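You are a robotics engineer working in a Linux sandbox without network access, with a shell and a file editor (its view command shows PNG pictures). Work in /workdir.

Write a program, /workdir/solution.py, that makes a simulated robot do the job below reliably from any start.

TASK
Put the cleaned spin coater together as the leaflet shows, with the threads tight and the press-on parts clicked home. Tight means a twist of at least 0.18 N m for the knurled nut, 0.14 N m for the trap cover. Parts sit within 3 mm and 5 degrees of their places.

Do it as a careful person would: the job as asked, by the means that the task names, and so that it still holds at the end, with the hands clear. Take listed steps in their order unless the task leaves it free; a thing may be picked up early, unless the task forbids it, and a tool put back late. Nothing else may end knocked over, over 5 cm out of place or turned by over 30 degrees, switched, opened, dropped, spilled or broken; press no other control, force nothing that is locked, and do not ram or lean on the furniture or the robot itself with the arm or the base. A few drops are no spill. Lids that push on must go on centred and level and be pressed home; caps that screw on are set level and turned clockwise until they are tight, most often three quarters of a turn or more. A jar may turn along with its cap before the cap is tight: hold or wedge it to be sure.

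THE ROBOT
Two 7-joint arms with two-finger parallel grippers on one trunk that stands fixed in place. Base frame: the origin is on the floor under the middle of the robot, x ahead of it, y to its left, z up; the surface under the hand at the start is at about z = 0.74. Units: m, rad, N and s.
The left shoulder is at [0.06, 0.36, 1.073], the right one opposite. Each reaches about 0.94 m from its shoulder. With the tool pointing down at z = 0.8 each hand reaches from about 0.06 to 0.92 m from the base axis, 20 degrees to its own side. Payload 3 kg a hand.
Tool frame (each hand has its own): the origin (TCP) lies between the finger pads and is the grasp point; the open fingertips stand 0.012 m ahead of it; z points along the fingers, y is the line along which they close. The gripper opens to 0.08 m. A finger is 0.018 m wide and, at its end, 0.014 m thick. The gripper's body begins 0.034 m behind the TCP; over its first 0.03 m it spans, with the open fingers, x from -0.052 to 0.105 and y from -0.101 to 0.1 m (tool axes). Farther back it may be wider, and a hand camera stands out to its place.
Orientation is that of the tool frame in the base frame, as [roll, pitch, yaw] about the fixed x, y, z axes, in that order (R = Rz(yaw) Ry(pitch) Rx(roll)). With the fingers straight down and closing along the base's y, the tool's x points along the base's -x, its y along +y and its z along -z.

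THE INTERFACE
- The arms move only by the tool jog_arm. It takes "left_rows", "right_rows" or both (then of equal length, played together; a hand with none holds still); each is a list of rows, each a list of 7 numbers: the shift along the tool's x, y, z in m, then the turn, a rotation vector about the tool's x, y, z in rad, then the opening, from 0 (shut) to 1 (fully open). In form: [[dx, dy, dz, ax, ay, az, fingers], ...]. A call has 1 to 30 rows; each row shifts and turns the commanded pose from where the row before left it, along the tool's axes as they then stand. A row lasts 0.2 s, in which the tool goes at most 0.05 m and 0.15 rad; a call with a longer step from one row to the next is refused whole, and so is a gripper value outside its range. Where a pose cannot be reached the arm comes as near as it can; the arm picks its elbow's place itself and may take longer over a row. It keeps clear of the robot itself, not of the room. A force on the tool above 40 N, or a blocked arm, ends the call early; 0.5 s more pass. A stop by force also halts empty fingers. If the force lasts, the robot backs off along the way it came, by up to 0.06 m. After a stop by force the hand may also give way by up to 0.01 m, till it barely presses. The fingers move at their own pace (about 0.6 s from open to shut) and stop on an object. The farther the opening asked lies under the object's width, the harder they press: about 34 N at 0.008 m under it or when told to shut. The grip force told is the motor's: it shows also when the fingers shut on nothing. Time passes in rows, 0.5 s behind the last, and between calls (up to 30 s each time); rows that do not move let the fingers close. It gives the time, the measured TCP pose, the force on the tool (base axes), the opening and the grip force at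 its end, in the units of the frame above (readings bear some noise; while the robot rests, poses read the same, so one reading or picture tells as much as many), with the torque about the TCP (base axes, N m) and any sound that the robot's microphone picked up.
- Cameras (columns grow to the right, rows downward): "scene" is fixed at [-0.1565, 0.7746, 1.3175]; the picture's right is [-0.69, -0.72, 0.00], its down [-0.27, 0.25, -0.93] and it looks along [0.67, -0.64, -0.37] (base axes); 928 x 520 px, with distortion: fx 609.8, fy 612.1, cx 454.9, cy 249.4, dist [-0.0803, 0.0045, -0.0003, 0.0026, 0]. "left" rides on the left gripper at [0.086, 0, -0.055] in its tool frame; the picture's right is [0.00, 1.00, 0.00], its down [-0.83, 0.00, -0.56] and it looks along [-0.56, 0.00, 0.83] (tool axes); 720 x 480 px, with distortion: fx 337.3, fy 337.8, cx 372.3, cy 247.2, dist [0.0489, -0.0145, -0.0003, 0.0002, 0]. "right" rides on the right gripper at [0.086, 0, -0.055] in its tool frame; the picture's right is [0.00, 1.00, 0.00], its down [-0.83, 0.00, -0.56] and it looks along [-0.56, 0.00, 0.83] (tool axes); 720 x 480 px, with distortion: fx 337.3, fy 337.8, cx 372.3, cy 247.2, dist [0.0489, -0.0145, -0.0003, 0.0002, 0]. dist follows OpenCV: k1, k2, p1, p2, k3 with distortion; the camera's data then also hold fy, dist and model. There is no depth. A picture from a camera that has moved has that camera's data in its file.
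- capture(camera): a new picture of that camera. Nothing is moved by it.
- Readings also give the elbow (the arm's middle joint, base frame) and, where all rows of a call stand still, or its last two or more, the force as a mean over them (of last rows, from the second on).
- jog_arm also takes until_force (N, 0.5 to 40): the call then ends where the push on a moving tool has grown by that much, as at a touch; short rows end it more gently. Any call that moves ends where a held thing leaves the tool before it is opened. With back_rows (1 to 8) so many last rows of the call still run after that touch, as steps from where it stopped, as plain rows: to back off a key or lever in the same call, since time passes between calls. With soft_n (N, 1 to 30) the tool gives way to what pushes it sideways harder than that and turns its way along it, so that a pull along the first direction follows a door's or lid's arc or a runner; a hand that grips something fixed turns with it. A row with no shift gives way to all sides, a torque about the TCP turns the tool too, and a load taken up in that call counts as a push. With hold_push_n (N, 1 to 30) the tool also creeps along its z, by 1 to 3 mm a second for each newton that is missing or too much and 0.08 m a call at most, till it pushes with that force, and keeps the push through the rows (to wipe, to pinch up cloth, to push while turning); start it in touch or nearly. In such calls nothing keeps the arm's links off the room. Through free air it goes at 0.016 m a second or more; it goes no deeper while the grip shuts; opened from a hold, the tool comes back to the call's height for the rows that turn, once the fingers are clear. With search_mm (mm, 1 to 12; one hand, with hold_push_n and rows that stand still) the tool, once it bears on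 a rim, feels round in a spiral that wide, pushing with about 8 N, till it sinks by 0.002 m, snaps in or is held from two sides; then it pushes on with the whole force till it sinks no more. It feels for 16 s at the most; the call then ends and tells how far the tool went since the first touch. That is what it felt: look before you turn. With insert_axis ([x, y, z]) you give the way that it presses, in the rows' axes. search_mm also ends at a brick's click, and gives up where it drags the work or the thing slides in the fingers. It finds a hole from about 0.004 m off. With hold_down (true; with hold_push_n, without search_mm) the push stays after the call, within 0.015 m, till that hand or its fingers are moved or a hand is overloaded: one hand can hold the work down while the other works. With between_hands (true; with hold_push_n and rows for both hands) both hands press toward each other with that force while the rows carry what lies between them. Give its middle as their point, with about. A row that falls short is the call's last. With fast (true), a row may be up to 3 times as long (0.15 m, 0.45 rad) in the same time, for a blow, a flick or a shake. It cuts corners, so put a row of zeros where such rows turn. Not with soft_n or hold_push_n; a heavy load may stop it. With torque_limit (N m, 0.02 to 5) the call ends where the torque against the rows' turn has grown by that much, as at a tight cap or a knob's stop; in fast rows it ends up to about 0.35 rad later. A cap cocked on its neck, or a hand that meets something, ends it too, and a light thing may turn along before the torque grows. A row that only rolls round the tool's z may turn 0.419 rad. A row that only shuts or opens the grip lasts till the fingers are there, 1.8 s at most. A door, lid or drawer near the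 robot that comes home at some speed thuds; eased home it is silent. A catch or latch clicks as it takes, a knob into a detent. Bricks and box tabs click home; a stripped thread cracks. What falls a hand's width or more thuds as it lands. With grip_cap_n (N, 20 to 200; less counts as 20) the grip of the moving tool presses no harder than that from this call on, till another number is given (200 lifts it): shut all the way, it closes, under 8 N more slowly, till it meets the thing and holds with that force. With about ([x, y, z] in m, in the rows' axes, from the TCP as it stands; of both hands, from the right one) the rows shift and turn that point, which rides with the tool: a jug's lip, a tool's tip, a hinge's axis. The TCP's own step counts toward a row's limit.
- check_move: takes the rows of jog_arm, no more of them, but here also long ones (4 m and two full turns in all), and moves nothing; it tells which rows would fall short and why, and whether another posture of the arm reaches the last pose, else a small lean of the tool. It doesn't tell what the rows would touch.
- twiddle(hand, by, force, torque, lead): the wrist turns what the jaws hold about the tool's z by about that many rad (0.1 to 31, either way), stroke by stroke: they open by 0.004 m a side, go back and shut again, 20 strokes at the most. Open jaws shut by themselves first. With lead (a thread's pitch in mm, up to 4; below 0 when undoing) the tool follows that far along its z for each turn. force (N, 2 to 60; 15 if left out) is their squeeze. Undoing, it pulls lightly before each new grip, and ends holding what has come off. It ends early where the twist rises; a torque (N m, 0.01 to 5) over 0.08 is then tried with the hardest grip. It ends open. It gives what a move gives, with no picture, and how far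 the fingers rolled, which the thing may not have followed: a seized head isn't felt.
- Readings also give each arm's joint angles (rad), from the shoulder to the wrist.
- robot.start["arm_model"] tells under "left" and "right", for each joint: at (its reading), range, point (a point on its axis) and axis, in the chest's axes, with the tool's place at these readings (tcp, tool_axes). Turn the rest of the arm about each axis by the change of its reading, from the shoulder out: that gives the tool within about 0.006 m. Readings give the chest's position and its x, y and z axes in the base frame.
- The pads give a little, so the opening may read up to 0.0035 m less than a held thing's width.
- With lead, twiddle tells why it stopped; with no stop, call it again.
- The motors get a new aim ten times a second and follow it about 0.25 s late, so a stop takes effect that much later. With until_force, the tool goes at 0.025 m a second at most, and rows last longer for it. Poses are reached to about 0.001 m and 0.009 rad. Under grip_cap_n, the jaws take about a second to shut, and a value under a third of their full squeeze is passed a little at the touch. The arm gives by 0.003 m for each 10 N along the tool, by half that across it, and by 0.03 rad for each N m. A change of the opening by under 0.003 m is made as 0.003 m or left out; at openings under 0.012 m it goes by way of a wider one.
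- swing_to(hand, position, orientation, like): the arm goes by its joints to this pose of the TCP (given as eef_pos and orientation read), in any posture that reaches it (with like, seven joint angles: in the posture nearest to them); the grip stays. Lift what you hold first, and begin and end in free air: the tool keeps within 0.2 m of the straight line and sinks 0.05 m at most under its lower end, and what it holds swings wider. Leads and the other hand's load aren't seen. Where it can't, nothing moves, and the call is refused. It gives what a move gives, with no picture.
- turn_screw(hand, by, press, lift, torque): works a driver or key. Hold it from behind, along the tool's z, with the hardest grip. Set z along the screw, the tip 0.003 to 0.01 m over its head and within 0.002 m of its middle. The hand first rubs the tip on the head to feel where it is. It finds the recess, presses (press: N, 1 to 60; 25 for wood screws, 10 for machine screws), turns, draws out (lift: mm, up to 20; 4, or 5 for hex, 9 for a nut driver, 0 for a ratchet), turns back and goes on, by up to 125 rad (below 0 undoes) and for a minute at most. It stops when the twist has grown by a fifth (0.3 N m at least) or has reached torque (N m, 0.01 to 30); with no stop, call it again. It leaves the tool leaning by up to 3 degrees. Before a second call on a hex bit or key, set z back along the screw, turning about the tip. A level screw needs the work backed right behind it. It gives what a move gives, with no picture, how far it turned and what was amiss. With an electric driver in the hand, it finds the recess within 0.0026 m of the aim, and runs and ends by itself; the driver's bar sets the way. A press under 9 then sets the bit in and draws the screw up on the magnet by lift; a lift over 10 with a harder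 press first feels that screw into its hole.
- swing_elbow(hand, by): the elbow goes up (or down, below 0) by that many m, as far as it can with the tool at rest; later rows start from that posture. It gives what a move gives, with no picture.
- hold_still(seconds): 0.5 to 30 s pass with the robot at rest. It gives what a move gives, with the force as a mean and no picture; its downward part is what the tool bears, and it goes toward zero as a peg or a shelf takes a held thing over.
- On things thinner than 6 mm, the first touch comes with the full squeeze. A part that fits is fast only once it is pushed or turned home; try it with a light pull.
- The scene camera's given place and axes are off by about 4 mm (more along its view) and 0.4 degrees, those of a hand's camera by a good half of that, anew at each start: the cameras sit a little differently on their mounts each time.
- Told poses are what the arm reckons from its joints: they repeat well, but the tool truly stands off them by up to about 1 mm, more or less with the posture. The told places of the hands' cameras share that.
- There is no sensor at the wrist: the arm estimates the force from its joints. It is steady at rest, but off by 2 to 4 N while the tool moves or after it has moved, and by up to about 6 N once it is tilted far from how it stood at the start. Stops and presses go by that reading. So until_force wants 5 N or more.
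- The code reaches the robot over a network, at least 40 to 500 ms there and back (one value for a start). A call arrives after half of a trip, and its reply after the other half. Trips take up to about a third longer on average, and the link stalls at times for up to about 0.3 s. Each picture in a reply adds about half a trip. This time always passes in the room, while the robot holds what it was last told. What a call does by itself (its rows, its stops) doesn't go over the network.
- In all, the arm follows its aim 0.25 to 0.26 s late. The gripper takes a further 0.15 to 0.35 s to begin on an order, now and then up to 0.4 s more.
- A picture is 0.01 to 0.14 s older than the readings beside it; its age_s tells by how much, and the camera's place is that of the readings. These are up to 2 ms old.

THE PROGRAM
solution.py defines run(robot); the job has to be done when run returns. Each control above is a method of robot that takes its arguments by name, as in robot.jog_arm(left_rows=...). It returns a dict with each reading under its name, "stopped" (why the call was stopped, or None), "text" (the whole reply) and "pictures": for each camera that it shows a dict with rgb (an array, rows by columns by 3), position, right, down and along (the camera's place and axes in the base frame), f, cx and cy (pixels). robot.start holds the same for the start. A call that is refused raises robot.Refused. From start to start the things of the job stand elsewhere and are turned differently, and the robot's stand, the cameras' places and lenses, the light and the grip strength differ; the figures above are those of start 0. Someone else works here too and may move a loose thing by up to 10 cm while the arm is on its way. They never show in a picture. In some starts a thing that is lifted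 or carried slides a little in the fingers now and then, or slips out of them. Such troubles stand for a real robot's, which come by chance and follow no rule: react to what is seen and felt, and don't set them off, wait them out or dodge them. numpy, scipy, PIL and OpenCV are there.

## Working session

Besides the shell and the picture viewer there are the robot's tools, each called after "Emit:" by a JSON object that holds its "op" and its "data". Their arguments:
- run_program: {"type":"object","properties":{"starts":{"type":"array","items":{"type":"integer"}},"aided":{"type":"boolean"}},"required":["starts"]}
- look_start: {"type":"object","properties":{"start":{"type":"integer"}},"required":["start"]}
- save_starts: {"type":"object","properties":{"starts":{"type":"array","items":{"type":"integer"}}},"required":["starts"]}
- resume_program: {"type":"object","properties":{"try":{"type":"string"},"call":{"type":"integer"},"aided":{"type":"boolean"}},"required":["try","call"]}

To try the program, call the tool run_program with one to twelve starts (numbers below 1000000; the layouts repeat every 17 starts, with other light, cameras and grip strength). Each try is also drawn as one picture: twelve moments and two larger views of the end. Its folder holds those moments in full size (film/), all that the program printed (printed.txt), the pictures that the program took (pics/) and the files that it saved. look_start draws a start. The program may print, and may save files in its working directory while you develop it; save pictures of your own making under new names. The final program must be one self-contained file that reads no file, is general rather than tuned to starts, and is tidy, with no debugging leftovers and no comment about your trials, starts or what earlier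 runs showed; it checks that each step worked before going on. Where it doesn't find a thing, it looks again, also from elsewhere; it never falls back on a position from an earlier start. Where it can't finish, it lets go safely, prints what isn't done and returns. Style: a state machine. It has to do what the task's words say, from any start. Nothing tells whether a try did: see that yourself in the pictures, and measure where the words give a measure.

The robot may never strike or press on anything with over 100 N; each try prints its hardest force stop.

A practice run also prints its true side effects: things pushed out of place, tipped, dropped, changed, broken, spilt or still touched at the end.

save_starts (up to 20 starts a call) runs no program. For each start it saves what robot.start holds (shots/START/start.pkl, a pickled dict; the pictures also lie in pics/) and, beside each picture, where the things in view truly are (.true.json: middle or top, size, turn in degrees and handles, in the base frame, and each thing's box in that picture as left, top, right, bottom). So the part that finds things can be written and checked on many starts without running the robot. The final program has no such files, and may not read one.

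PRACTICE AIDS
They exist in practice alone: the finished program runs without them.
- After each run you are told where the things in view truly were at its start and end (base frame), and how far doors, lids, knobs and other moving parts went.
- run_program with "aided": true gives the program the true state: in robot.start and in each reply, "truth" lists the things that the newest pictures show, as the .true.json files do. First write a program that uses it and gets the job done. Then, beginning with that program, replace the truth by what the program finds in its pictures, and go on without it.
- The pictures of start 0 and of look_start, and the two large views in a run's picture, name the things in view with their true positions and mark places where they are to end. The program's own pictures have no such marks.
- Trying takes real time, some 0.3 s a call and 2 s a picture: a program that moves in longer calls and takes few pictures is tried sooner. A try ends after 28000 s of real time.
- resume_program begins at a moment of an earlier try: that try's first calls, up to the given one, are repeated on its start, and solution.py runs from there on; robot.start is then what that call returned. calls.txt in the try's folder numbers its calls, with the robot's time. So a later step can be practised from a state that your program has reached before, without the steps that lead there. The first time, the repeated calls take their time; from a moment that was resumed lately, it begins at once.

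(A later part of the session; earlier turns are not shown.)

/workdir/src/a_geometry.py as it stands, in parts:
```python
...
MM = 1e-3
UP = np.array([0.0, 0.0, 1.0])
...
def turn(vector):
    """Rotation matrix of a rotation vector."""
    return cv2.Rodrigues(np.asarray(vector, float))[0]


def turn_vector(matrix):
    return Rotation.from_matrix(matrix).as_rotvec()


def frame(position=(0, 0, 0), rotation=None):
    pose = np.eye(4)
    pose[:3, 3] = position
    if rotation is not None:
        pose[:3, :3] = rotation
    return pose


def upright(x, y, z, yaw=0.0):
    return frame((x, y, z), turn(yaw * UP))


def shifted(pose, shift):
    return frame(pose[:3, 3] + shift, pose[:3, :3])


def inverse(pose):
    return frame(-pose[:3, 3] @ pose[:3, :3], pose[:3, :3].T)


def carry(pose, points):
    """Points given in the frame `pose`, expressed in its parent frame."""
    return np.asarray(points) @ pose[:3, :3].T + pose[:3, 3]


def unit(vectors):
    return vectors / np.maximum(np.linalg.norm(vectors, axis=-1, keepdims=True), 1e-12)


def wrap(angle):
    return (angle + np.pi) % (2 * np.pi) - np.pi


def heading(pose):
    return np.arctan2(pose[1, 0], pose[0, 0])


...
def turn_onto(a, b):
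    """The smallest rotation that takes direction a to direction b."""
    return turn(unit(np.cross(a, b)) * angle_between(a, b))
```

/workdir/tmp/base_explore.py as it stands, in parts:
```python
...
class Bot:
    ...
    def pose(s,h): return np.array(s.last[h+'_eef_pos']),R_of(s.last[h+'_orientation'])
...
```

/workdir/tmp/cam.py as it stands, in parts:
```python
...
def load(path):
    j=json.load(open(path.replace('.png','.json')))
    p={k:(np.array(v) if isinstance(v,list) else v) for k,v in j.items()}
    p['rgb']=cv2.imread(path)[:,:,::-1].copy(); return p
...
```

```bash
cd /workdir; cat > src/b_solids.py <<'E'


# --------------------------------------------------------------------------------------
# Solids. They are described in mm and answer in m.
# --------------------------------------------------------------------------------------

def circle(radius, centre):
    """Points and tangents along a level circle."""
    angles = np.linspace(0, 2 * np.pi, int(np.clip(radius / MM * 4, 16, 96)), endpoint=False)
    ring = np.c_[np.cos(angles), np.sin(angles), np.zeros_like(angles)]
    return centre + radius * ring, np.cross(UP, ring)


def segment(start, end):
    """Points and tangents along a straight edge."""
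    count = int(np.clip(np.linalg.norm(end - start) / (1.6 * MM), 2, 50))
    along = (np.arange(count)[:, None] + 0.5) / count
    return start + along * (end - start), np.tile(unit(end - start), (count, 1))


def joined(curves):
    return tuple(np.vstack([np.zeros((0, 3))] + [curve[i] for curve in curves]) for i in (0, 1))


class Turned:
    """A body of revolution about z.

    `section` lists the corners (radius, height) of its cut, counter-clockwise, and
    `rims` the circles (radius, height) that show as edges in a picture.
    """

    CELL = 0.2 * MM
    MARGIN = 3 * MM

    def __init__(self, section, rims=(), at=(0, 0)):
        self.section = np.array(section, float) * MM
        self.origin = np.array([*at, 0]) * MM
        self.rims = joined([circle(r * MM, self.origin + h * MM * UP) for r, h in rims])
        (_, low), (radius, high) = self.section.min(0), self.section.max(0)
        self.centre = self.origin + (low + high) / 2 * UP
        self.reach = np.hypot(radius, (high - low) / 2)
        self.corner = np.array([0, low - self.MARGIN])
        size = (np.array([radius, high]) + self.MARGIN - self.corner) / self.CELL
        inside = np.zeros(size[::-1].astype(int) + 1, np.uint8)
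        cv2.fillPoly(inside, [np.rint((self.section - self.corner) / self.CELL).astype(int)], 1)
        self.table = self.CELL * (cv2.distanceTransform(1 - inside, cv2.DIST_L2, 0)
                                  - cv2.distanceTransform(inside, cv2.DIST_L2, 0))

    def distance(self, points):
        offset = points - self.origin
        cell = (np.c_[np.hypot(offset[:, 0], offset[:, 1]), offset[:, 2]] - self.corner) / self.CELL
        near = np.clip(cell, 0, np.array(self.table.shape[::-1]) - 1)
        column, row = np.rint(near).astype(int).T
        return self.table[row, column] + np.linalg.norm(cell - near, axis=1) * self.CELL

    def edges(self, eye):
        """The rims, and the outline of the outer walls as seen from `eye`."""
        curves = [self.rims]
        x, y, z = eye - self.origin
        for low, high in zip(self.section, np.roll(self.section, -1, 0)):
            spread, rise = high - low
            cosine = (low[0] * rise + spread * (z - low[1])) / max(rise * np.hypot(x, y), 1e-9)
            if rise > 3 * MM and abs(cosine) < 0.9:
                for angle in np.arctan2(y, x) + np.array([-1, 1]) * np.arccos(cosine):
                    ends = [(r * np.cos(angle), r * np.sin(angle), h) for r, h in (low, high)]
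                    curves.append(segment(*(self.origin + ends)))
        return joined(curves)


class Block:
    """A box between two corners, with holes drawn on its top: (x, radius, is square)."""

    def __init__(self, low, high, holes=(), lean=0.0, sharp=True):
        low, high = np.array(low) * MM, np.array(high) * MM
        self.axes = turn((0, lean, 0))
        self.half = (high - low) / 2
        self.centre = self.axes @ (low + high) / 2
        self.reach = np.linalg.norm(self.half)
        corners = np.array(list(itertools.product(*zip(low, high))))
        curves = [segment(a, b) for a, b in itertools.combinations(corners, 2)
                  if np.count_nonzero(a != b) == 1 and sharp]
        for x, radius, square in holes:
            middle = np.array([x * MM, 0, high[2]])
            ends = middle + radius * MM * np.array([(1, 1, 0), (-1, 1, 0), (-1, -1, 0), (1, -1, 0)])
            curves += (list(map(segment, ends, np.roll(ends, 1, 0))) if square
                       else [circle(radius * MM, middle)])
        self.rims = tuple(part @ self.axes.T for part in joined(curves))

    def distance(self, points):
        beyond = np.abs((points - self.centre) @ self.axes) - self.half
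        return np.linalg.norm(np.maximum(beyond, 0), axis=1) + np.minimum(beyond.max(1), 0)

    def edges(self, eye):
        return self.rims


@dataclass
class Body:
    """Some solids at a pose."""

    solids: list
    pose: np.ndarray

    def edges(self, eye):
        """Edge points and their tangents, in the body's own frame."""
        return joined([solid.edges(carry(inverse(self.pose), eye)) for solid in self.solids])

    def hides(self, points, eye):
        """For each point, whether the body stands between it and the eye."""
        points, eye = carry(inverse(self.pose), points), carry(inverse(self.pose), eye)
        rays, lengths = unit(eye - points), np.linalg.norm(eye - points, axis=1)
        hidden = np.zeros(len(points), bool)
        for solid in self.solids:
            nearest = ((solid.centre - points) * rays).sum(1)
            chord = solid.reach ** 2 + nearest ** 2 - ((solid.centre - points) ** 2).sum(1)
            chord = np.sqrt(np.maximum(chord, 0))
            travelled = np.maximum(nearest - chord, 0.8 * MM)
            limit = np.minimum(nearest + chord, lengths)
            for step in range(30):
                live = np.flatnonzero((travelled < limit) & ~hidden)
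                if not live.size:
                    break
                gap = solid.distance(points[live] + rays[live] * travelled[live, None])
                hidden[live] = gap < -0.3 * MM
                travelled[live] += np.maximum(gap, (0.6 + 0.1 * step) * MM)
        return hidden


def clearance(points, bodies, enough=0.03):
    """The least distance from the points to the bodies, counted up to `enough`."""
    least = enough
    for body in bodies:
        local = carry(inverse(body.pose), points)
        for solid in body.solids:
            near = ((local - solid.centre) ** 2).sum(1) < (solid.reach + enough) ** 2
            if near.any():
                least = min(least, solid.distance(local[near]).min())
    return least
E
cat > src/d_arm.py <<'E'


# --------------------------------------------------------------------------------------
# Arms
# --------------------------------------------------------------------------------------

FULL_OPENING = 0.08
DOWN = np.diag([-1.0, 1.0, -1.0])


class Setback(Exception):
    """A step did not go as planned."""


def tool_axes(yaw, tilt=0.0):
    """Fingers down. At yaw 0 the camera is toward the robot; a tilt raises the camera."""
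    return turn(yaw * UP) @ turn((0, tilt, 0)) @ DOWN


def lean_and_yaw(axes):
    """Splits the tool's axes into a lean from straight down and a roll about the fingers."""
    lean = turn_onto(-UP, axes[:, 2])
    return turn_vector(lean), heading(lean.T @ axes @ DOWN)


def slab(xs, ys, zs, spacing=6):
    sides = [np.linspace(low, high, int(abs(high - low) / spacing) + 2 if high != low else 1)
             for low, high in (xs, ys, zs)]
    return np.stack(np.meshgrid(*sides), -1).reshape(-1, 3) * MM


PALM = np.vstack([
    slab((-20, 20), (-102, 102), (-34, -34)), slab((-22, 22), (-102, 102), (-70, -70), 11),
    slab((-52, -30), (-15, 15), (-40, -40)), slab((78, 107), (-13, 13), (-44, -44)),
    slab((20, 107), (-10, 10), (-68, -68)), slab((-22, 22), (-102, 102), (-105, -105), 11),
    *(circle(r * MM, z * MM * UP)[0] for r, z in ((32, -95), (44, -110), (44, -125), (70, -135),
                                                  (90, -140), (90, -200)))])


def hand_points(opening):
    """Points on the hand's surface in the tool frame."""
    half = opening / 2 / MM
    finger = np.vstack([slab((-wide, wide), (half, half + thick), (z, z), 4) for z, wide, thick
                        in ((12, 9, 14), (2, 9, 16), (-10, 10, 20), (-22, 10, 27))])
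    return np.vstack([PALM, finger, finger * (1, -1, 1)])


class Linkage:
    """An arm's joints, to tell beforehand which poses it reaches."""

    def __init__(self, model, chest):
        self.rest = np.array(model["at"])
        self.low, self.high = np.array(model["range"]).T
        self.pivots = carry(chest, model["point"])
        self.axes = unit(np.array(model["axis"]) @ chest[:3, :3].T)
        self.tool = chest @ frame(model["tcp"], np.transpose(model["tool_axes"]))

    def forward(self, joints):
        """Tool position and axes, and the joints' pivots and axes, for rows of angles."""
        spin, shift = np.tile(np.eye(3), (len(joints), 1, 1)), np.zeros((len(joints), 3))
        pivots, axes = [], []
        for pivot, axis, angle in zip(self.pivots, self.axes, (joints - self.rest).T):
            pivots.append(spin @ pivot + shift)
            axes.append(spin @ axis)
            spin = spin @ Rotation.from_rotvec(angle[:, None] * axis).as_matrix()
            shift = pivots[-1] - spin @ pivot
        return (spin @ self.tool[:3, 3] + shift, spin @ self.tool[:3, :3],
                np.stack(pivots, 1), np.stack(axes, 1))

    def solve(self, poses, seeds, margin=0.2):
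        """Joint angles near the seeds, and whether they reach the poses well inside the stops."""
        joints = np.clip(seeds, self.low + margin, self.high - margin)
        for _ in range(40):
            position, spin, pivots, axes = self.forward(joints)
            error = np.c_[poses[:, :3, 3] - position,
                          0.3 * turn_vector(poses[:, :3, :3] @ spin.transpose(0, 2, 1))]
            slope = np.concatenate([np.cross(axes, position[:, None] - pivots), 0.3 * axes], 2)
            normal = slope.transpose(0, 2, 1) @ slope + 4e-4 * np.eye(6)
            step = (slope @ np.linalg.solve(normal, error[..., None]))[..., 0]
            step /= np.maximum(1, np.abs(step).max(1, keepdims=True) / 0.3)
            joints = np.clip(joints + step, self.low + margin, self.high - margin)
        return joints, np.linalg.norm(error, axis=1) < 0.5 * MM
E
cat > build.sh <<'E'
#!/bin/bash
# usage: build.sh out file...
out=$1; shift; cat "$@" > $out
E
chmod +x build.sh; cat src/a_geometry.py src/b_solids.py src/d_arm.py > tmp/lib.py; cat > tmp/t1.py <<'E'
from lib import *
import pickle,time
np.set_printoptions(suppress=True,precision=2,linewidth=170)
s=pickle.load(open('shots/9/start.pkl','rb'))
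chest=frame(s['chest position'],np.transpose(s['chest axes']))
for h,sg in (('left',1),('right',-1)):
    L=Linkage(s['arm_model'][h],chest)
    def seed(P):
        d=P[:3,3]-L.pivots[0]; az=np.arctan2(d[1],d[0]); lean,yaw=lean_and_yaw(P[:3,:3])
        return np.array([-sg*az,.3,0,1.9,0,1.3,wrap(sg*(yaw-az)+.785)-.785])
    for z in (.755,.83,1.08):
      for tilt in (0,15,30):
        ds=np.arange(.15,.95,.01)
        P=np.array([frame((.06+d*np.cos(.3),sg*(.36-d*np.sin(.3)),z),tool_axes(np.pi-sg*.3 if tilt else 0,np.radians(tilt))) for d in ds])
        t=time.time(); q,ok=L.solve(P,np.array([seed(p) for p in P])); print(h,z,tilt,ds[ok].min(),ds[ok].max(),q[ok][0],q[ok][-1],round(time.time()-t,3))
    # horizontal tool
    for xy in ((.576,.2),(.4,0),(.72,.1),(.6,-.15)):
        yaws=np.radians(np.arange(0,360,15)); P=np.array([frame((*xy,1.0),tool_axes(y,np.pi/2)) for y in yaws])
        q,ok=L.solve(P,np.array([seed(p) for p in P])); print(h,xy,[int(round(np.degrees(np.arctan2(p[1,2],p[0,2])))) for p in P[ok]])
        for a in q[ok][::3]: print('    ',a, L.forward(a[None])[2][0,3])
print(tool_axes(0,np.pi/2))
E
python3 tmp/t1.py
```

```text
left 0.755 0 0.3500000000000002 0.7900000000000006 [ 0.3   0.33 -0.    2.82 -0.   -0.    0.3 ] [ 0.3   1.3  -0.    0.78  0.    1.06  0.3 ] 0.042
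left 0.755 15 0.39000000000000024 0.8400000000000006 [ 0.3   0.44 -0.    2.81 -0.   -0.37 -3.14] [ 0.3   1.39 -0.    0.69  0.    0.8  -3.14] 0.043
left 0.755 30 0.5900000000000004 0.8700000000000007 [ 0.3   0.72 -0.    2.27 -0.   -0.37 -3.14] [ 0.3   1.44 -0.    0.72  0.    0.46 -3.14] 0.04
left 0.83 0 0.3700000000000002 0.8000000000000006 [ 0.3   0.05 -0.    2.82 -0.    0.27  0.3 ] [ 0.3   1.22 -0.    0.74  0.    1.18  0.3 ] 0.042
left 0.83 15 0.41000000000000025 0.8500000000000006 [ 0.3   0.15 -0.    2.83 -0.   -0.1  -3.14] [ 0.3   1.27 -0.    0.71  0.    0.89 -3.14] 0.043
left 0.83 30 0.5200000000000004 0.8900000000000007 [ 0.3   0.4  -0.    2.59 -0.   -0.37 -3.14] [ 0.3   1.4  -0.    0.59  0.    0.63 -3.14] 0.041
left 1.08 0 0.27000000000000013 0.7700000000000006 [ 0.3  -0.95 -0.    2.83  0.    1.27  0.3 ] [ 0.3   0.88 -0.    0.7   0.    1.56  0.3 ] 0.04
left 1.08 15 0.3500000000000002 0.8300000000000006 [ 0.3  -0.8   0.    2.83 -0.    0.85 -3.14] [ 0.3   0.94 -0.    0.69 -0.    1.26 -3.14] 0.042
left 1.08 30 0.42000000000000026 0.8800000000000007 [ 0.3  -0.62  0.    2.83 -0.    0.41 -3.14] [ 0.3   0.98 -0.    0.71 -0.    0.93 -3.14] 0.042
left (0.576, 0.2) [-165, -150, -135, -120, -105, -90, -75, 15, 30, 45, 60, 75, 90, 105, 120, 135]
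     [0.03 1.09 0.09 0.9  0.68 2.59 0.69] [0.38 0.34 1.15]
     [-0.17  0.6   0.1   1.77  1.08  1.94  0.69] [0.31 0.39 1.29]
     [-0.07  0.23  0.    2.37  1.74  1.47  0.53] [0.21 0.37 1.36]
     [ 0.68  0.26  0.    2.33 -1.66  1.52 -0.55] [0.19 0.26 1.36]
     [ 0.76  0.64 -0.1   1.7  -1.03  2.   -0.7 ] [0.25 0.19 1.28]
     [ 0.54  1.17 -0.09  0.75 -0.66  2.68 -0.69] [0.34 0.2  1.12]
left (0.4, 0) [180, -165, -150, -135, -120, -105, -30, -15, 0, 15, 30, 45, 60, 75, 90, 105, 120, 135, 150, 165]
     [0.47 0.76 0.06 1.48 0.73 2.3  0.59] [0.3  0.23 1.25]
     [0.35 0.38 0.03 2.14 1.23 1.8  0.59] [0.24 0.29 1.34]
     [ 0.66 -0.1   0.31  2.78 -2.66  1.15 -0.18] [0.08 0.31 1.4 ]
     [ 1.14  0.17  0.1   2.46 -1.64  1.55 -0.51] [0.11 0.24 1.37]
     [ 1.27  0.53 -0.06  1.88 -1.    1.99 -0.62] [0.13 0.14 1.3 ]
     [ 1.04  0.9  -0.04  1.2  -0.53  2.53 -0.48] [0.21 0.1  1.2 ]
     [0.67 0.99 0.02 1.04 0.36 2.66 0.34] [0.3  0.17 1.18]
left (0.72, 0.1) [-120, -105, -90, -75, 0, 15, 30, 45, 60, 75]
     [-0.07  1.11  0.26  0.96  1.14  1.88  1.08] [0.38 0.36 1.14]
     [-0.11  0.58  0.28  1.84  1.77  1.2   0.67] [0.3  0.36 1.29]
     [ 0.86  0.57 -0.29  1.86 -1.81  1.17 -0.65] [0.23 0.2  1.3 ]
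     [ 0.83  1.07 -0.26  1.03 -1.16  1.85 -1.05] [0.29 0.14 1.16]
left (0.6, -0.15) [-135, -120, -105, -90, -15, 0, 15, 30, 45]
     [0.31 1.14 0.3  0.91 1.18 1.76 1.12] [0.36 0.24 1.13]
     [0.28 0.63 0.33 1.77 1.88 1.06 0.64] [0.29 0.27 1.28]
     [ 1.26  0.71 -0.34  1.64 -1.63  1.2  -0.77] [0.17 0.12 1.26]
right 0.755 0 0.3500000000000002 0.7900000000000006 [ 0.3   0.33 -0.    2.82 -0.   -0.    0.3 ] [ 0.3   1.3   0.    0.79 -0.    1.06  0.3 ] 0.04
right 0.755 15 0.39000000000000024 0.8400000000000006 [ 0.3   0.44 -0.    2.8  -0.   -0.37 -3.14] [ 0.3   1.39  0.    0.69 -0.    0.8  -3.14] 0.039
right 0.755 30 0.5900000000000004 0.8700000000000007 [ 0.3   0.72 -0.    2.27 -0.   -0.37 -3.14] [ 0.3   1.44 -0.    0.72 -0.    0.46 -3.14] 0.039
right 0.83 0 0.3700000000000002 0.8000000000000006 [ 0.3   0.05 -0.    2.82 -0.    0.27  0.3 ] [ 0.3   1.21  0.    0.75 -0.    1.18  0.3 ] 0.044
right 0.83 15 0.41000000000000025 0.8500000000000006 [ 0.3   0.15 -0.    2.83 -0.   -0.1  -3.14] [ 0.3   1.28  0.    0.71 -0.    0.9  -3.14] 0.039
right 0.83 30 0.5200000000000004 0.8900000000000007 [ 0.3   0.4  -0.    2.59 -0.   -0.37 -3.14] [ 0.3   1.4   0.    0.59 -0.    0.63 -3.14] 0.039
right 1.08 0 0.27000000000000013 0.7700000000000006 [ 0.3  -0.95 -0.    2.83 -0.    1.27  0.3 ] [ 0.3   0.88  0.    0.71 -0.    1.56  0.3 ] 0.039
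right 1.08 15 0.3500000000000002 0.8300000000000006 [ 0.3  -0.8  -0.    2.83 -0.    0.85 -3.14] [ 0.3   0.94  0.    0.68 -0.    1.26 -3.14] 0.04
right 1.08 30 0.42000000000000026 0.8800000000000007 [ 0.3  -0.62 -0.    2.83 -0.    0.41 -3.14] [ 0.3   0.98  0.    0.71 -0.    0.93 -3.14] 0.042
right (0.576, 0.2) [-45, -30, -15, 0, 15, 105, 120, 135]
     [ 1.22  1.35 -0.33  0.54 -1.16  1.82 -1.26] [ 0.2  -0.06  1.07]
     [ 1.33  0.69 -0.39  1.68 -1.82  1.02 -0.67] [ 0.15 -0.11  1.27]
     [0.34 0.91 0.33 1.32 1.37 1.4  0.95] [ 0.33 -0.24  1.21]
right (0.4, 0) [180, -165, -150, -135, -120, -105, -90, -75, -60, -45, -30, -15, 0, 15, 30, 105, 120, 135, 150, 165]
     [0.47 0.76 0.06 1.49 0.73 2.3  0.59] [ 0.3  -0.23  1.25]
     [0.8  1.05 0.   0.91 0.04 2.75 0.04] [ 0.28 -0.13  1.16]
     [ 1.14  0.78 -0.06  1.43 -0.69  2.34 -0.57] [ 0.18 -0.11  1.24]
     [ 1.28  0.41 -0.04  2.09 -1.18  1.83 -0.6 ] [ 0.12 -0.17  1.33]
     [ 0.99  0.06  0.19  2.61 -1.93  1.41 -0.44] [ 0.1  -0.27  1.38]
     [ 0.49  0.14 -0.09  2.5   1.7   1.52  0.5 ] [ 0.17 -0.31  1.37]
     [0.36 0.5  0.06 1.93 1.04 1.95 0.61] [ 0.27 -0.28  1.31]
right (0.72, 0.1) [-45, -30, -15, 0, 90, 105]
     [ 1.01  1.26 -0.35  0.72 -1.22  1.55 -1.21] [ 0.26 -0.1   1.1 ]
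     [ 1.15  0.78 -0.55  1.56 -1.99  0.76 -0.52] [ 0.21 -0.13  1.25]
right (0.6, -0.15) [-120, -105, -90, -75, -60, -45, -30, -15, 0, 75, 90, 105, 120, 135, 150]
     [ 0.69  1.33 -0.2   0.53 -0.87  2.61 -1.01] [ 0.32 -0.16  1.07]
     [ 0.85  0.64 -0.13  1.73 -1.17  1.85 -0.74] [ 0.24 -0.18  1.28]
     [ 0.71  0.26 -0.03  2.32 -1.88  1.37 -0.53] [ 0.18 -0.26  1.36]
     [-0.01  0.28  0.07  2.29  1.83  1.39  0.54] [ 0.23 -0.36  1.35]
     [-0.11  0.66  0.14  1.69  1.14  1.88  0.75] [ 0.32 -0.38  1.27]
[[-0.  0. -1.]
 [ 0.  1.  0.]
 [ 1.  0. -0.]]
```

```bash
cd /workdir; python3 - <<'E'
import re
s=open('src/d_arm.py').read()
s=s.replace('''        self.low, self.high = np.array(model["range"]).T
''','''        self.low, self.high = np.array(model["range"]).T + np.outer((1, -1), self.MARGINS)
''').replace('''    """An arm's joints, to tell beforehand which poses it reaches."""
''','''    """An arm's joints, to tell beforehand which poses it reaches."""

    MARGINS = (0.2, 0.15, 0.2, 0.1, 0.2, 0.12, 0.25)
''').replace("def solve(self, poses, seeds, margin=0.2):","def solve(self, poses, seeds):").replace("self.low + margin, self.high - margin","self.low, self.high")
s+='''

class Arm:
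    """One arm with its gripper."""

    STEP, TURN = 0.045, 0.14

    def __init__(self, robot, hand):
        self.robot, self.hand = robot, hand
        self.side = 1 if hand == "left" else -1
        self.reading = robot.start
        chest = frame(robot.start["chest position"], np.transpose(robot.start["chest axes"]))
        self.linkage = Linkage(robot.start["arm_model"][hand], chest)
        self.asked = FULL_OPENING

    def told(self, name):
        return np.array(self.reading[f"{self.hand}_{name}"], float)

    @property
    def pose(self):
        axes = Rotation.from_euler("xyz", self.told("orientation")).as_matrix()
        return frame(self.told("eef_pos"), axes)

    @property
    def opening(self):
        return float(self.told("opening"))

    def postures(self, poses):
        """Elbow-up joint angles for the poses, and whether each is in reach."""
        seeds = []
        for pose in poses:
            x, y, _ = pose[:3, 3] - self.linkage.pivots[0]
            bearing = self.side * np.arctan2(y, x)
            roll = self.side * lean_and_yaw(pose[:3, :3])[1] - bearing
            seeds.append((-bearing, 0.3, 0, 1.9, 0, 1.3, wrap(roll + np.pi / 4) - np.pi / 4))
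        return self.linkage.solve(np.array(poses), np.array(seeds))

    def rows(self, poses, step=STEP, swing=TURN):
        rows, here = [], self.pose
        for goal in poses:
            change = inverse(here) @ goal
            shift, spin = change[:3, 3], turn_vector(change[:3, :3])
            count = int(max(np.linalg.norm(shift) / step, np.linalg.norm(spin) / swing)) + 1
            rows += [[*(shift @ turn(spin * i / count) / count), *(spin / count)]
                     for i in range(count)]
            here = goal
        return rows

    def play(self, rows, **options):
        """Runs the rows; tells why they were stopped, if they were."""
        rows = [[*map(float, row), self.asked / FULL_OPENING] for row in rows]
        for first in range(0, len(rows), 30):
            self.reading = self.robot.jog_arm(**{f"{self.hand}_rows": rows[first:first + 30]},
                                              **options)
            if self.reading["stopped"]:
                break
        return self.reading["stopped"]

    def move(self, *poses, step=STEP, **options):
        return self.play(self.rows(poses, step), **options)

    def wait(self, rows, **options):
        return self.play(np.zeros((rows, 6)), **options)

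    def set_opening(self, width, **options):
        self.asked = float(np.clip(width, 0, FULL_OPENING))
        self.wait(1, **options)
'''
open('src/d_arm.py','w').write(s)
E
cat > tmp/exp1.py <<'E'

np.set_printoptions(suppress=True,precision=2,linewidth=170)
T=.74
def cyl(r,h,at=(0,0),h0=0): return Turned([(0,h0),(r,h0),(r,h),(0,h)],at=at)
BASE=[Block((-140,-90,0),(140,90,62)),cyl(18,82,(-58,0)),cyl(6,108,(-58,0)),cyl(12.7,112,(47,0)),cyl(7,203,(47,0)),cyl(4,75,(47,60)),cyl(4,75,(47,-60)),cyl(23.5,75,(109,-12)),cyl(15.5,72,(110,58)),cyl(3,86,(110,58)),cyl(3,77,(110,-66))]
# name: xy, shape, grasp h, open, place xy, start-descent foot h, min foot h
P={'bowl':((.555,.381),[Turned([(18.5,0),(65,0),(65,42),(62,42),(62,4),(21.7,4),(21.7,18),(18.5,18)])],19,60,(-58,0),90,55),
'guard':((.3777,.1925),[cyl(26,12)],14,66,(-58,0),112,70),
'large':((.4806,-.1727),[cyl(25,22)],22,64,(-58,0),112,80),
'adapter':((.688,-.367),[cyl(29,10)],13.5,70,(-58,0),130,95),
'ring':((.7815,.3485),[Turned([(58,0),(67,0),(67,9),(45.5,25),(45.5,38.5),(42,38.5),(42,20)])],39.5,24,(-58,0),125,90),
'lid':((.594,.547),[cyl(47,9.5),cyl(15,27)],24,46,(-58,0),148,120),
'knob':((.7507,.1157),[cyl(11.6,18)],16,38,(110,-66),82,55),
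'jar':((.531,-.0695),[cyl(20,36),cyl(14,50)],32,54,(109,-12),82,55),
'bronze':((.376,-.32),[cyl(9,24)],20,34,(110,58),92,60),
'cap':((.583,-.134),[cyl(18,12),cyl(3,18)],13.5,50,(109,-12),120,95),
'cover':((.5725,-.323),[cyl(18.5,42)],38,52,(110,58),100,55),
'small':((.506,-.351),[cyl(7.5,22)],20,32,(47,-60),82,55),
'medium':((.4255,.0227),[cyl(16,22)],22,46,(47,60),82,55),
'sleeve':((.449,-.076),[cyl(12.5,58)],50,40,(47,0),208,105),
'nut':((.626,-.189),[cyl(13.3,16)],14,42,(47,0),208,175),
'filter':((.774,-.287),[cyl(15,35),cyl(7,44)],34,44,(-58,0),195,150),
'head':((.678,-.046),[cyl(14.5,14.5),cyl(3,22)],13.5,44,(-58,0),290,240)}
class X:
    def __init__(s,robot):
        s.r=robot; s.A={h:Arm(robot,h) for h in('left','right')}
        a=np.radians(-87.2); s.base=upright(0,0,T,a); s.base[:2,3]=np.array([.5762,.2016])+.058*s.base[:2,0]
        s.B={n:Body(v[1],upright(*v[0],T)) for n,v in P.items()}; s.B['base']=Body(BASE,s.base)
        s.B['leaf']=Body([Block((0,-210,0),(4,210,300),lean=np.radians(30))],upright(.828,-.143,T))
        s.B['stand']=Body([Block((-20,-50,0),(20,50,25))],upright(.76,-.16,T))
        s.B['arm']=Body([Block((-67,-14,0),(67,14,16))],upright(.422,.325,T,np.radians(62)))
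    def log(s,a,tag):
        r=a.reading; print('%s t=%.0f h=%.1f xy=%s F=%s M=%s open=%.1f gf=%.0f stop=%s'%(tag,r['clock'],(a.pose[2,3]-T)*1e3,(carry(inverse(s.base),a.pose[:3,3])*1e3)[:2],a.told('ft_force'),a.told('torque'),a.opening*1e3,a.told('gripper_force'),r['stopped']),{k:v for k,v in r.items() if k not in s.r.start and 'pict' not in k})
    def best(s,a,name,xy,z,op,off=0,pref=0):
        ys=np.radians(np.arange(0,360,10)); C=[frame((*xy,z),tool_axes(y))@frame((0,off,0)) for y in ys]
        q,ok=a.postures(C); H=hand_points(op); O=[b for n,b in s.B.items() if n!=name]
        c=np.array([min(clearance(carry(p,H),O),.015) for p in C])-.001*abs(q[:,6]+.3)-1*~ok
        i=c.argmax(); return C[i],q[i],c[i]
    def travel(s,a,goal,q=None,z=1.06):
        here=a.pose; A=shifted(here,(z-here[2,3])*UP); B=shifted(goal,(z-goal[2,3])*UP)
        qa=a.linkage.solve(A[None],a.told('joint angles')[None])[0][0]; qb=a.postures([B])[0][0] if q is None else a.linkage.solve(B[None],q[None])[0][0]
        n=int(max(abs(qb-qa).max()/.12,np.linalg.norm(A[:3,3]-B[:3,3])/.04))+1
        p,R,_,_=a.linkage.forward(np.linspace(qa,qb,n+1)[1:-1]) if n>1 else ([],[],0,0)
        st=a.move(A,*[frame((x[0],x[1],z),r) for x,r in zip(p,R)],B,goal)
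        if st: s.log(a,'TRAVEL STOP')
    def settle(s,a,goal,v=False):
        for i in range(4):
            e=inverse(goal)@a.pose; d=e[:3,3]*1e3; r=turn_vector(e[:3,:3])*1e3
            if v: print('   err',d,r)
            if np.linalg.norm(d)<.25 and np.linalg.norm(r)<4: break
            a.move(goal)
    def park(s,a): s.travel(a,frame((.34,a.side*.58,1.08),DOWN),z=1.08)
    def use(s,h):
        o=s.A['left' if h=='right' else 'right']
        if np.linalg.norm(o.pose[:2,3]-(.34,o.side*.58))>.03: s.park(o)
        return s.A[h]
    def pick(s,h,name,v=False):
        a=s.use(h); xy,_,gh,op,*_=P[name]; off=.04375*(name=='ring')
        g,q,c=s.best(a,name,s.B[name].pose[:2,3],T+gh*MM,op*MM,off); print('==',name,h,'pick clearance',round(c*1e3,1),'q',q)
        a.asked=op*MM; s.travel(a,shifted(g,.04*UP),q); s.settle(a,shifted(g,.04*UP),v); s.r.capture(camera=h)
        a.move(g,until_force=10); s.settle(a,g,v); a.set_opening(0); s.log(a,'grip'); s.r.capture(camera=h)
        a.move(shifted(g,.05*UP),step=.02); return a
    def hover(s,a,name,d=(0,0),v=False):
        _,_,gh,op,at,h1,h0=P[name]; off=.04375*(name=='ring'); s.xy=carry(s.base,np.r_[np.add(at,d),0]*MM)[:2]
        g,q,c=s.best(a,name,s.xy,T+(h0+7+gh)*MM,a.opening+.008,off); print('place clearance',round(c*1e3,1),'q',q)
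        s.top=shifted(g,(h1-h0-7)*MM*UP); s.low=shifted(g,-7*MM*UP)
        s.travel(a,shifted(s.top,.03*UP),q,z=max(1.06,s.top[2,3]+.04)); s.settle(a,shifted(s.top,.03*UP),v); s.r.capture(camera=a.hand); a.move(s.top); s.settle(a,s.top,v); s.log(a,'top')
    def lower(s,a,name):
        a.move(s.low,until_force=7,step=.004); s.log(a,'touch foot=%.1f'%((a.pose[2,3]-T)*1e3-P[name][2])); print('   ',a.reading['text'][:300])
    def push(s,a,name,n,**kw):
        a.wait(10,hold_push_n=n,**kw); s.log(a,'push%d foot=%.1f'%(n,(a.pose[2,3]-T)*1e3-P[name][2])); print('   ',a.reading['text'][:400])
    def release(s,a,name):
        a.set_opening(a.opening+.010); s.log(a,'open foot=%.1f'%((a.pose[2,3]-T)*1e3-P[name][2]))
        s.B[name].pose=upright(*s.xy,a.pose[2,3]-P[name][2]*MM); a.move(shifted(a.pose,.04*UP),step=.02); s.r.capture(camera=a.hand)
    def simple(s,h,name,v=False,n=25):
        a=s.pick(h,name,v); s.hover(a,name,v=v); s.lower(a,name); s.push(a,name,10); s.push(a,name,n); s.release(a,name)
E
cat > tmp/run1.py <<'E'
def run(robot):
    x=X(robot)
    x.park(x.A['right'])
    x.simple('left','bowl',True); x.simple('left','guard',True); x.simple('left','large'); x.simple('right','adapter'); x.simple('left','ring',n=12); x.simple('left','lid',n=15)
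    x.simple('left','knob'); x.simple('left','jar'); x.simple('right','bronze'); x.simple('right','cap')
    a=x.A['right']; print(robot.check_move(right_rows=[[0,0,0,0,0,3.,1],[-.5,0,0,0,0,0,1]]))
    x.park(a)
E
cat src/a_geometry.py src/b_solids.py src/d_arm.py tmp/exp1.py tmp/run1.py > solution.py; python3 -c "
import solution,pickle
class R: start=pickle.load(open('shots/9/start.pkl','rb'))
x=solution.X(R)
from solution import *
for n,h in (('bowl','left'),('large','left'),('adapter','right'),('ring','left'),('knob','left'),('bronze','right'),('cap','right')):
    a=x.A[h]; v=P[n]; off=.04375*(n=='ring')
    print(n,x.best(a,n,v[0],T+v[2]*MM,v[3]*MM,off)[1:],x.best(a,n,carry(x.base,np.r_[v[4],0]*MM)[:2],T+(v[6]+7+v[2])*MM,v[3]*MM-.008,off)[1:])
"
```

```text
bowl (array([-0.04,  0.49, -0.  ,  2.37, -0.  ,  0.28, -0.91]), np.float64(0.014385226036205161)) (array([ 0.3 ,  0.41, -0.  ,  2.25, -0.  ,  0.48, -0.23]), np.float64(0.006925450183724742))
large (array([ 0.9 ,  0.84, -0.  ,  1.64, -0.  ,  0.66, -0.84]), np.float64(0.014457672891097218)) (array([ 0.3 ,  0.34, -0.  ,  2.26, -0.  ,  0.54, -0.23]), np.float64(0.014925459135921349))
adapter (array([-0.01,  0.74, -0.  ,  1.87, -0.  ,  0.53, -0.36]), np.float64(0.014939609022261616)) (array([ 0.83,  0.94,  0.  ,  1.18, -0.  ,  1.02, -0.22]), np.float64(0.014919390215621801))
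ring (array([-0.04,  0.95, -0.  ,  1.37, -0.  ,  0.82, -0.22]), np.float64(0.01491778951154358)) (array([ 0.22,  0.31, -0.  ,  2.22, -0.  ,  0.62, -0.3 ]), np.float64(0.014997073256299686))
knob (array([ 0.34,  1.01, -0.  ,  1.33, -0.  ,  0.8 , -2.28]), np.float64(0.013022242224679237)) (array([ 0.62,  0.46, -0.  ,  2.16, -0.  ,  0.52,  0.27]), np.float64(0.003277537306584167))
bronze (array([ 0.13,  0.28, -0.  ,  2.91, -0.  , -0.05, -0.22]), np.float64(0.01492313052282695)) (array([ 0.6 ,  0.78, -0.  ,  1.55, -0.  ,  0.81, -0.62]), np.float64(0.0026763724873046517))
cap (array([ 0.41,  0.63, -0.  ,  2.1 , -0.  ,  0.41, -0.99]), np.float64(0.014311661844889545)) (array([ 0.66,  0.57, -0.  ,  1.84, -0.  ,  0.73, -0.04]), np.float64(0.014742068469976905))
```

Emit:
{"op": "run_program", "data": {"starts": [9]}}

```text
start 9: the program ran to its end; ended at 500 s after 315 calls; force stops 0; side effects: none; picture: runs/008_start9/film.png
truly, at the start (base frame, m): coater base middle [0.578, 0.143, 0.842], turned -87.0 degrees; catch bowl middle [0.555, 0.381, 0.761], turned -90.0 degrees; spindle guard middle [0.377, 0.192, 0.746], turned -5.0 degrees; fragment adapter middle [0.688, -0.367, 0.745], turned -125.0 degrees; splash ring middle [0.781, 0.348, 0.759], turned -104.0 degrees; coater lid middle [0.594, 0.547, 0.753], turned -77.0 degrees; post sleeve middle [0.449, -0.076, 0.769], turned -3.0 degrees; dispense arm middle [0.422, 0.325, 0.748], turned 62.0 degrees; syringe filter middle [0.774, -0.287, 0.762], turned -78.0 degrees; bronze element middle [0.376, -0.32, 0.752], turned 34.0 degrees; waste jar middle [0.531, -0.07, 0.765], turned -52.0 degrees; medium chuck middle [0.425, 0.022, 0.751], turned -135.0 degrees; small chuck middle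 [0.506, -0.351, 0.751], turned -126.0 degrees; large chuck middle [0.481, -0.173, 0.751], turned 30.0 degrees; knurled nut middle [0.626, -0.189, 0.748], turned -175.0 degrees; resist syringe middle [0.669, -0.209, 0.751], turned 87.0 degrees
truly, at the end (base frame, m): coater base middle [0.578, 0.143, 0.842], turned -87.0 degrees; catch bowl middle [0.576, 0.202, 0.824], turned -70.0 degrees; splash ring middle [0.576, 0.202, 0.857], turned -124.0 degrees; coater lid middle [0.576, 0.201, 0.884], turned -105.0 degrees; post sleeve middle [0.449, -0.076, 0.769], turned -3.0 degrees; dispense arm middle [0.422, 0.325, 0.748], turned 62.0 degrees; syringe filter middle [0.774, -0.287, 0.762], turned -78.0 degrees; bronze element middle [0.642, 0.036, 0.824], turned 81.0 degrees; waste jar middle [0.571, 0.032, 0.828], turned -162.0 degrees; medium chuck middle [0.425, 0.022, 0.751], turned -135.0 degrees; small chuck middle [0.506, -0.351, 0.751], turned -126.0 degrees; knurled nut middle [0.626, -0.189, 0.748], turned -175.0 degrees; resist syringe middle [0.669, -0.209, 0.751], turned 87.0 degrees; syringe head middle [0.678, -0.047, 0.751], turned 13.0 degrees; trap cover middle [0.573, -0.323, 0.761], turned 52.0 degrees; vent cap middle [0.571, 0.032, 0.853], turned 163.0 degrees
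, -4.014], 'stopped in row 5 (right hand)': "the force on the tool changed by as much as was asked; the commanded pose now lies on the row's line, as far along as the tool got"}
    clock: 482.6
left_eef_pos: [0.3408, 0.5793, 1.0815]
left_orientation: [3.14, -0.002, -3.139]
left_ft_force: [0.7, -1.0, 0.7]
left_torque: [0.09, -0.1, 0.05]
left_opening: 0.049
left_gripper_force: 0.1
left_joint angles: [-0.311, -0.644, -0.318, 2.621, -0.209, 1.148, -0.478]
left_elbow: [-0.0689, 0.3
push10 foot=105.7 t=485 h=119.2 xy=[109.05 -11.27] F=[-2.1  0.2  8.6] M=[-0.19 -0.17  0.19] open=34.6 gf=43 stop=None {'left_mean force': [0.5, -1.28, 0.43], 'right_mean force': [-2.56, -0.38, 7.3], "right joints allow a turn about the tool's z of": [2.793, -4.014]}
    clock: 485.4
left_eef_pos: [0.3406, 0.5792, 1.0817]
left_orientation: [3.14, 0.0, -3.139]
left_ft_force: [0.4, -1.4, 0.2]
left_mean force: [0.5, -1.28, 0.43]
left_torque: [0.12, -0.06, 0.02]
left_opening: 0.049
left_gripper_force: 0.0
left_joint angles: [-0.311, -0.644, -0.318, 2.621, -0.209, 1.148, -0.478]
left_elbow: [-0.0689, 0.3459, 1.3732]
right_eef_pos: [0.5731, 0.0342, 0.8592]
right_orienta
push25 foot=104.4 t=488 h=117.9 xy=[108.47 -10.84] F=[-7.5 -3.8 24.6] M=[-0.25 -0.09  0.24] open=34.6 gf=43 stop=None {'left_mean force': [0.48, -1.4, 0.29], 'right_mean force': [-6.97, -3.53, 23.24], "right joints allow a turn about the tool's z of": [2.793, -4.014], 'heard': 'snap'}
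    clock: 488.3
left_eef_pos: [0.34, 0.5792, 1.0822]
left_orientation: [3.14, 0.0, -3.139]
left_ft_force: [0.5, -1.4, 0.3]
left_mean force: [0.48, -1.4, 0.29]
left_torque: [0.11, -0.08, 0.05]
left_opening: 0.049
left_gripper_force: 0.1
left_joint angles: [-0.311, -0.644, -0.318, 2.621, -0.209, 1.148, -0.478]
left_elbow: [-0.0689, 0.3459, 1.3732]
right_eef_pos: [0.5735, 0.0348, 0.8579]
right_orientati
open foot=104.6 t=490 h=118.1 xy=[108.66 -11.05] F=[-1.3  0.3 -1.1] M=[-0.22 -0.16  0.2 ] open=44.6 gf=0 stop=None {'left_mean force': [0.48, -0.24, 0.77], 'right_mean force': [-1.26, 0.26, -0.77], "right joints allow a turn about the tool's z of": [2.793, -4.014]}
{'stopped': None, 'text': 'right hand would fall short: row 2 (row 2: joint 2, 4 at its end (1 is at the shoulder); short by 0.011 m and 0.0 rad; another posture of the arm reaches the last pose)', 'right hand would fall short': 'row 2 (row 2: joint 2, 4 at its end (1 is at the shoulder); short by 0.011 m and 0.0 rad; another posture of the arm reaches the last pose)', 'pictures': {}}
```

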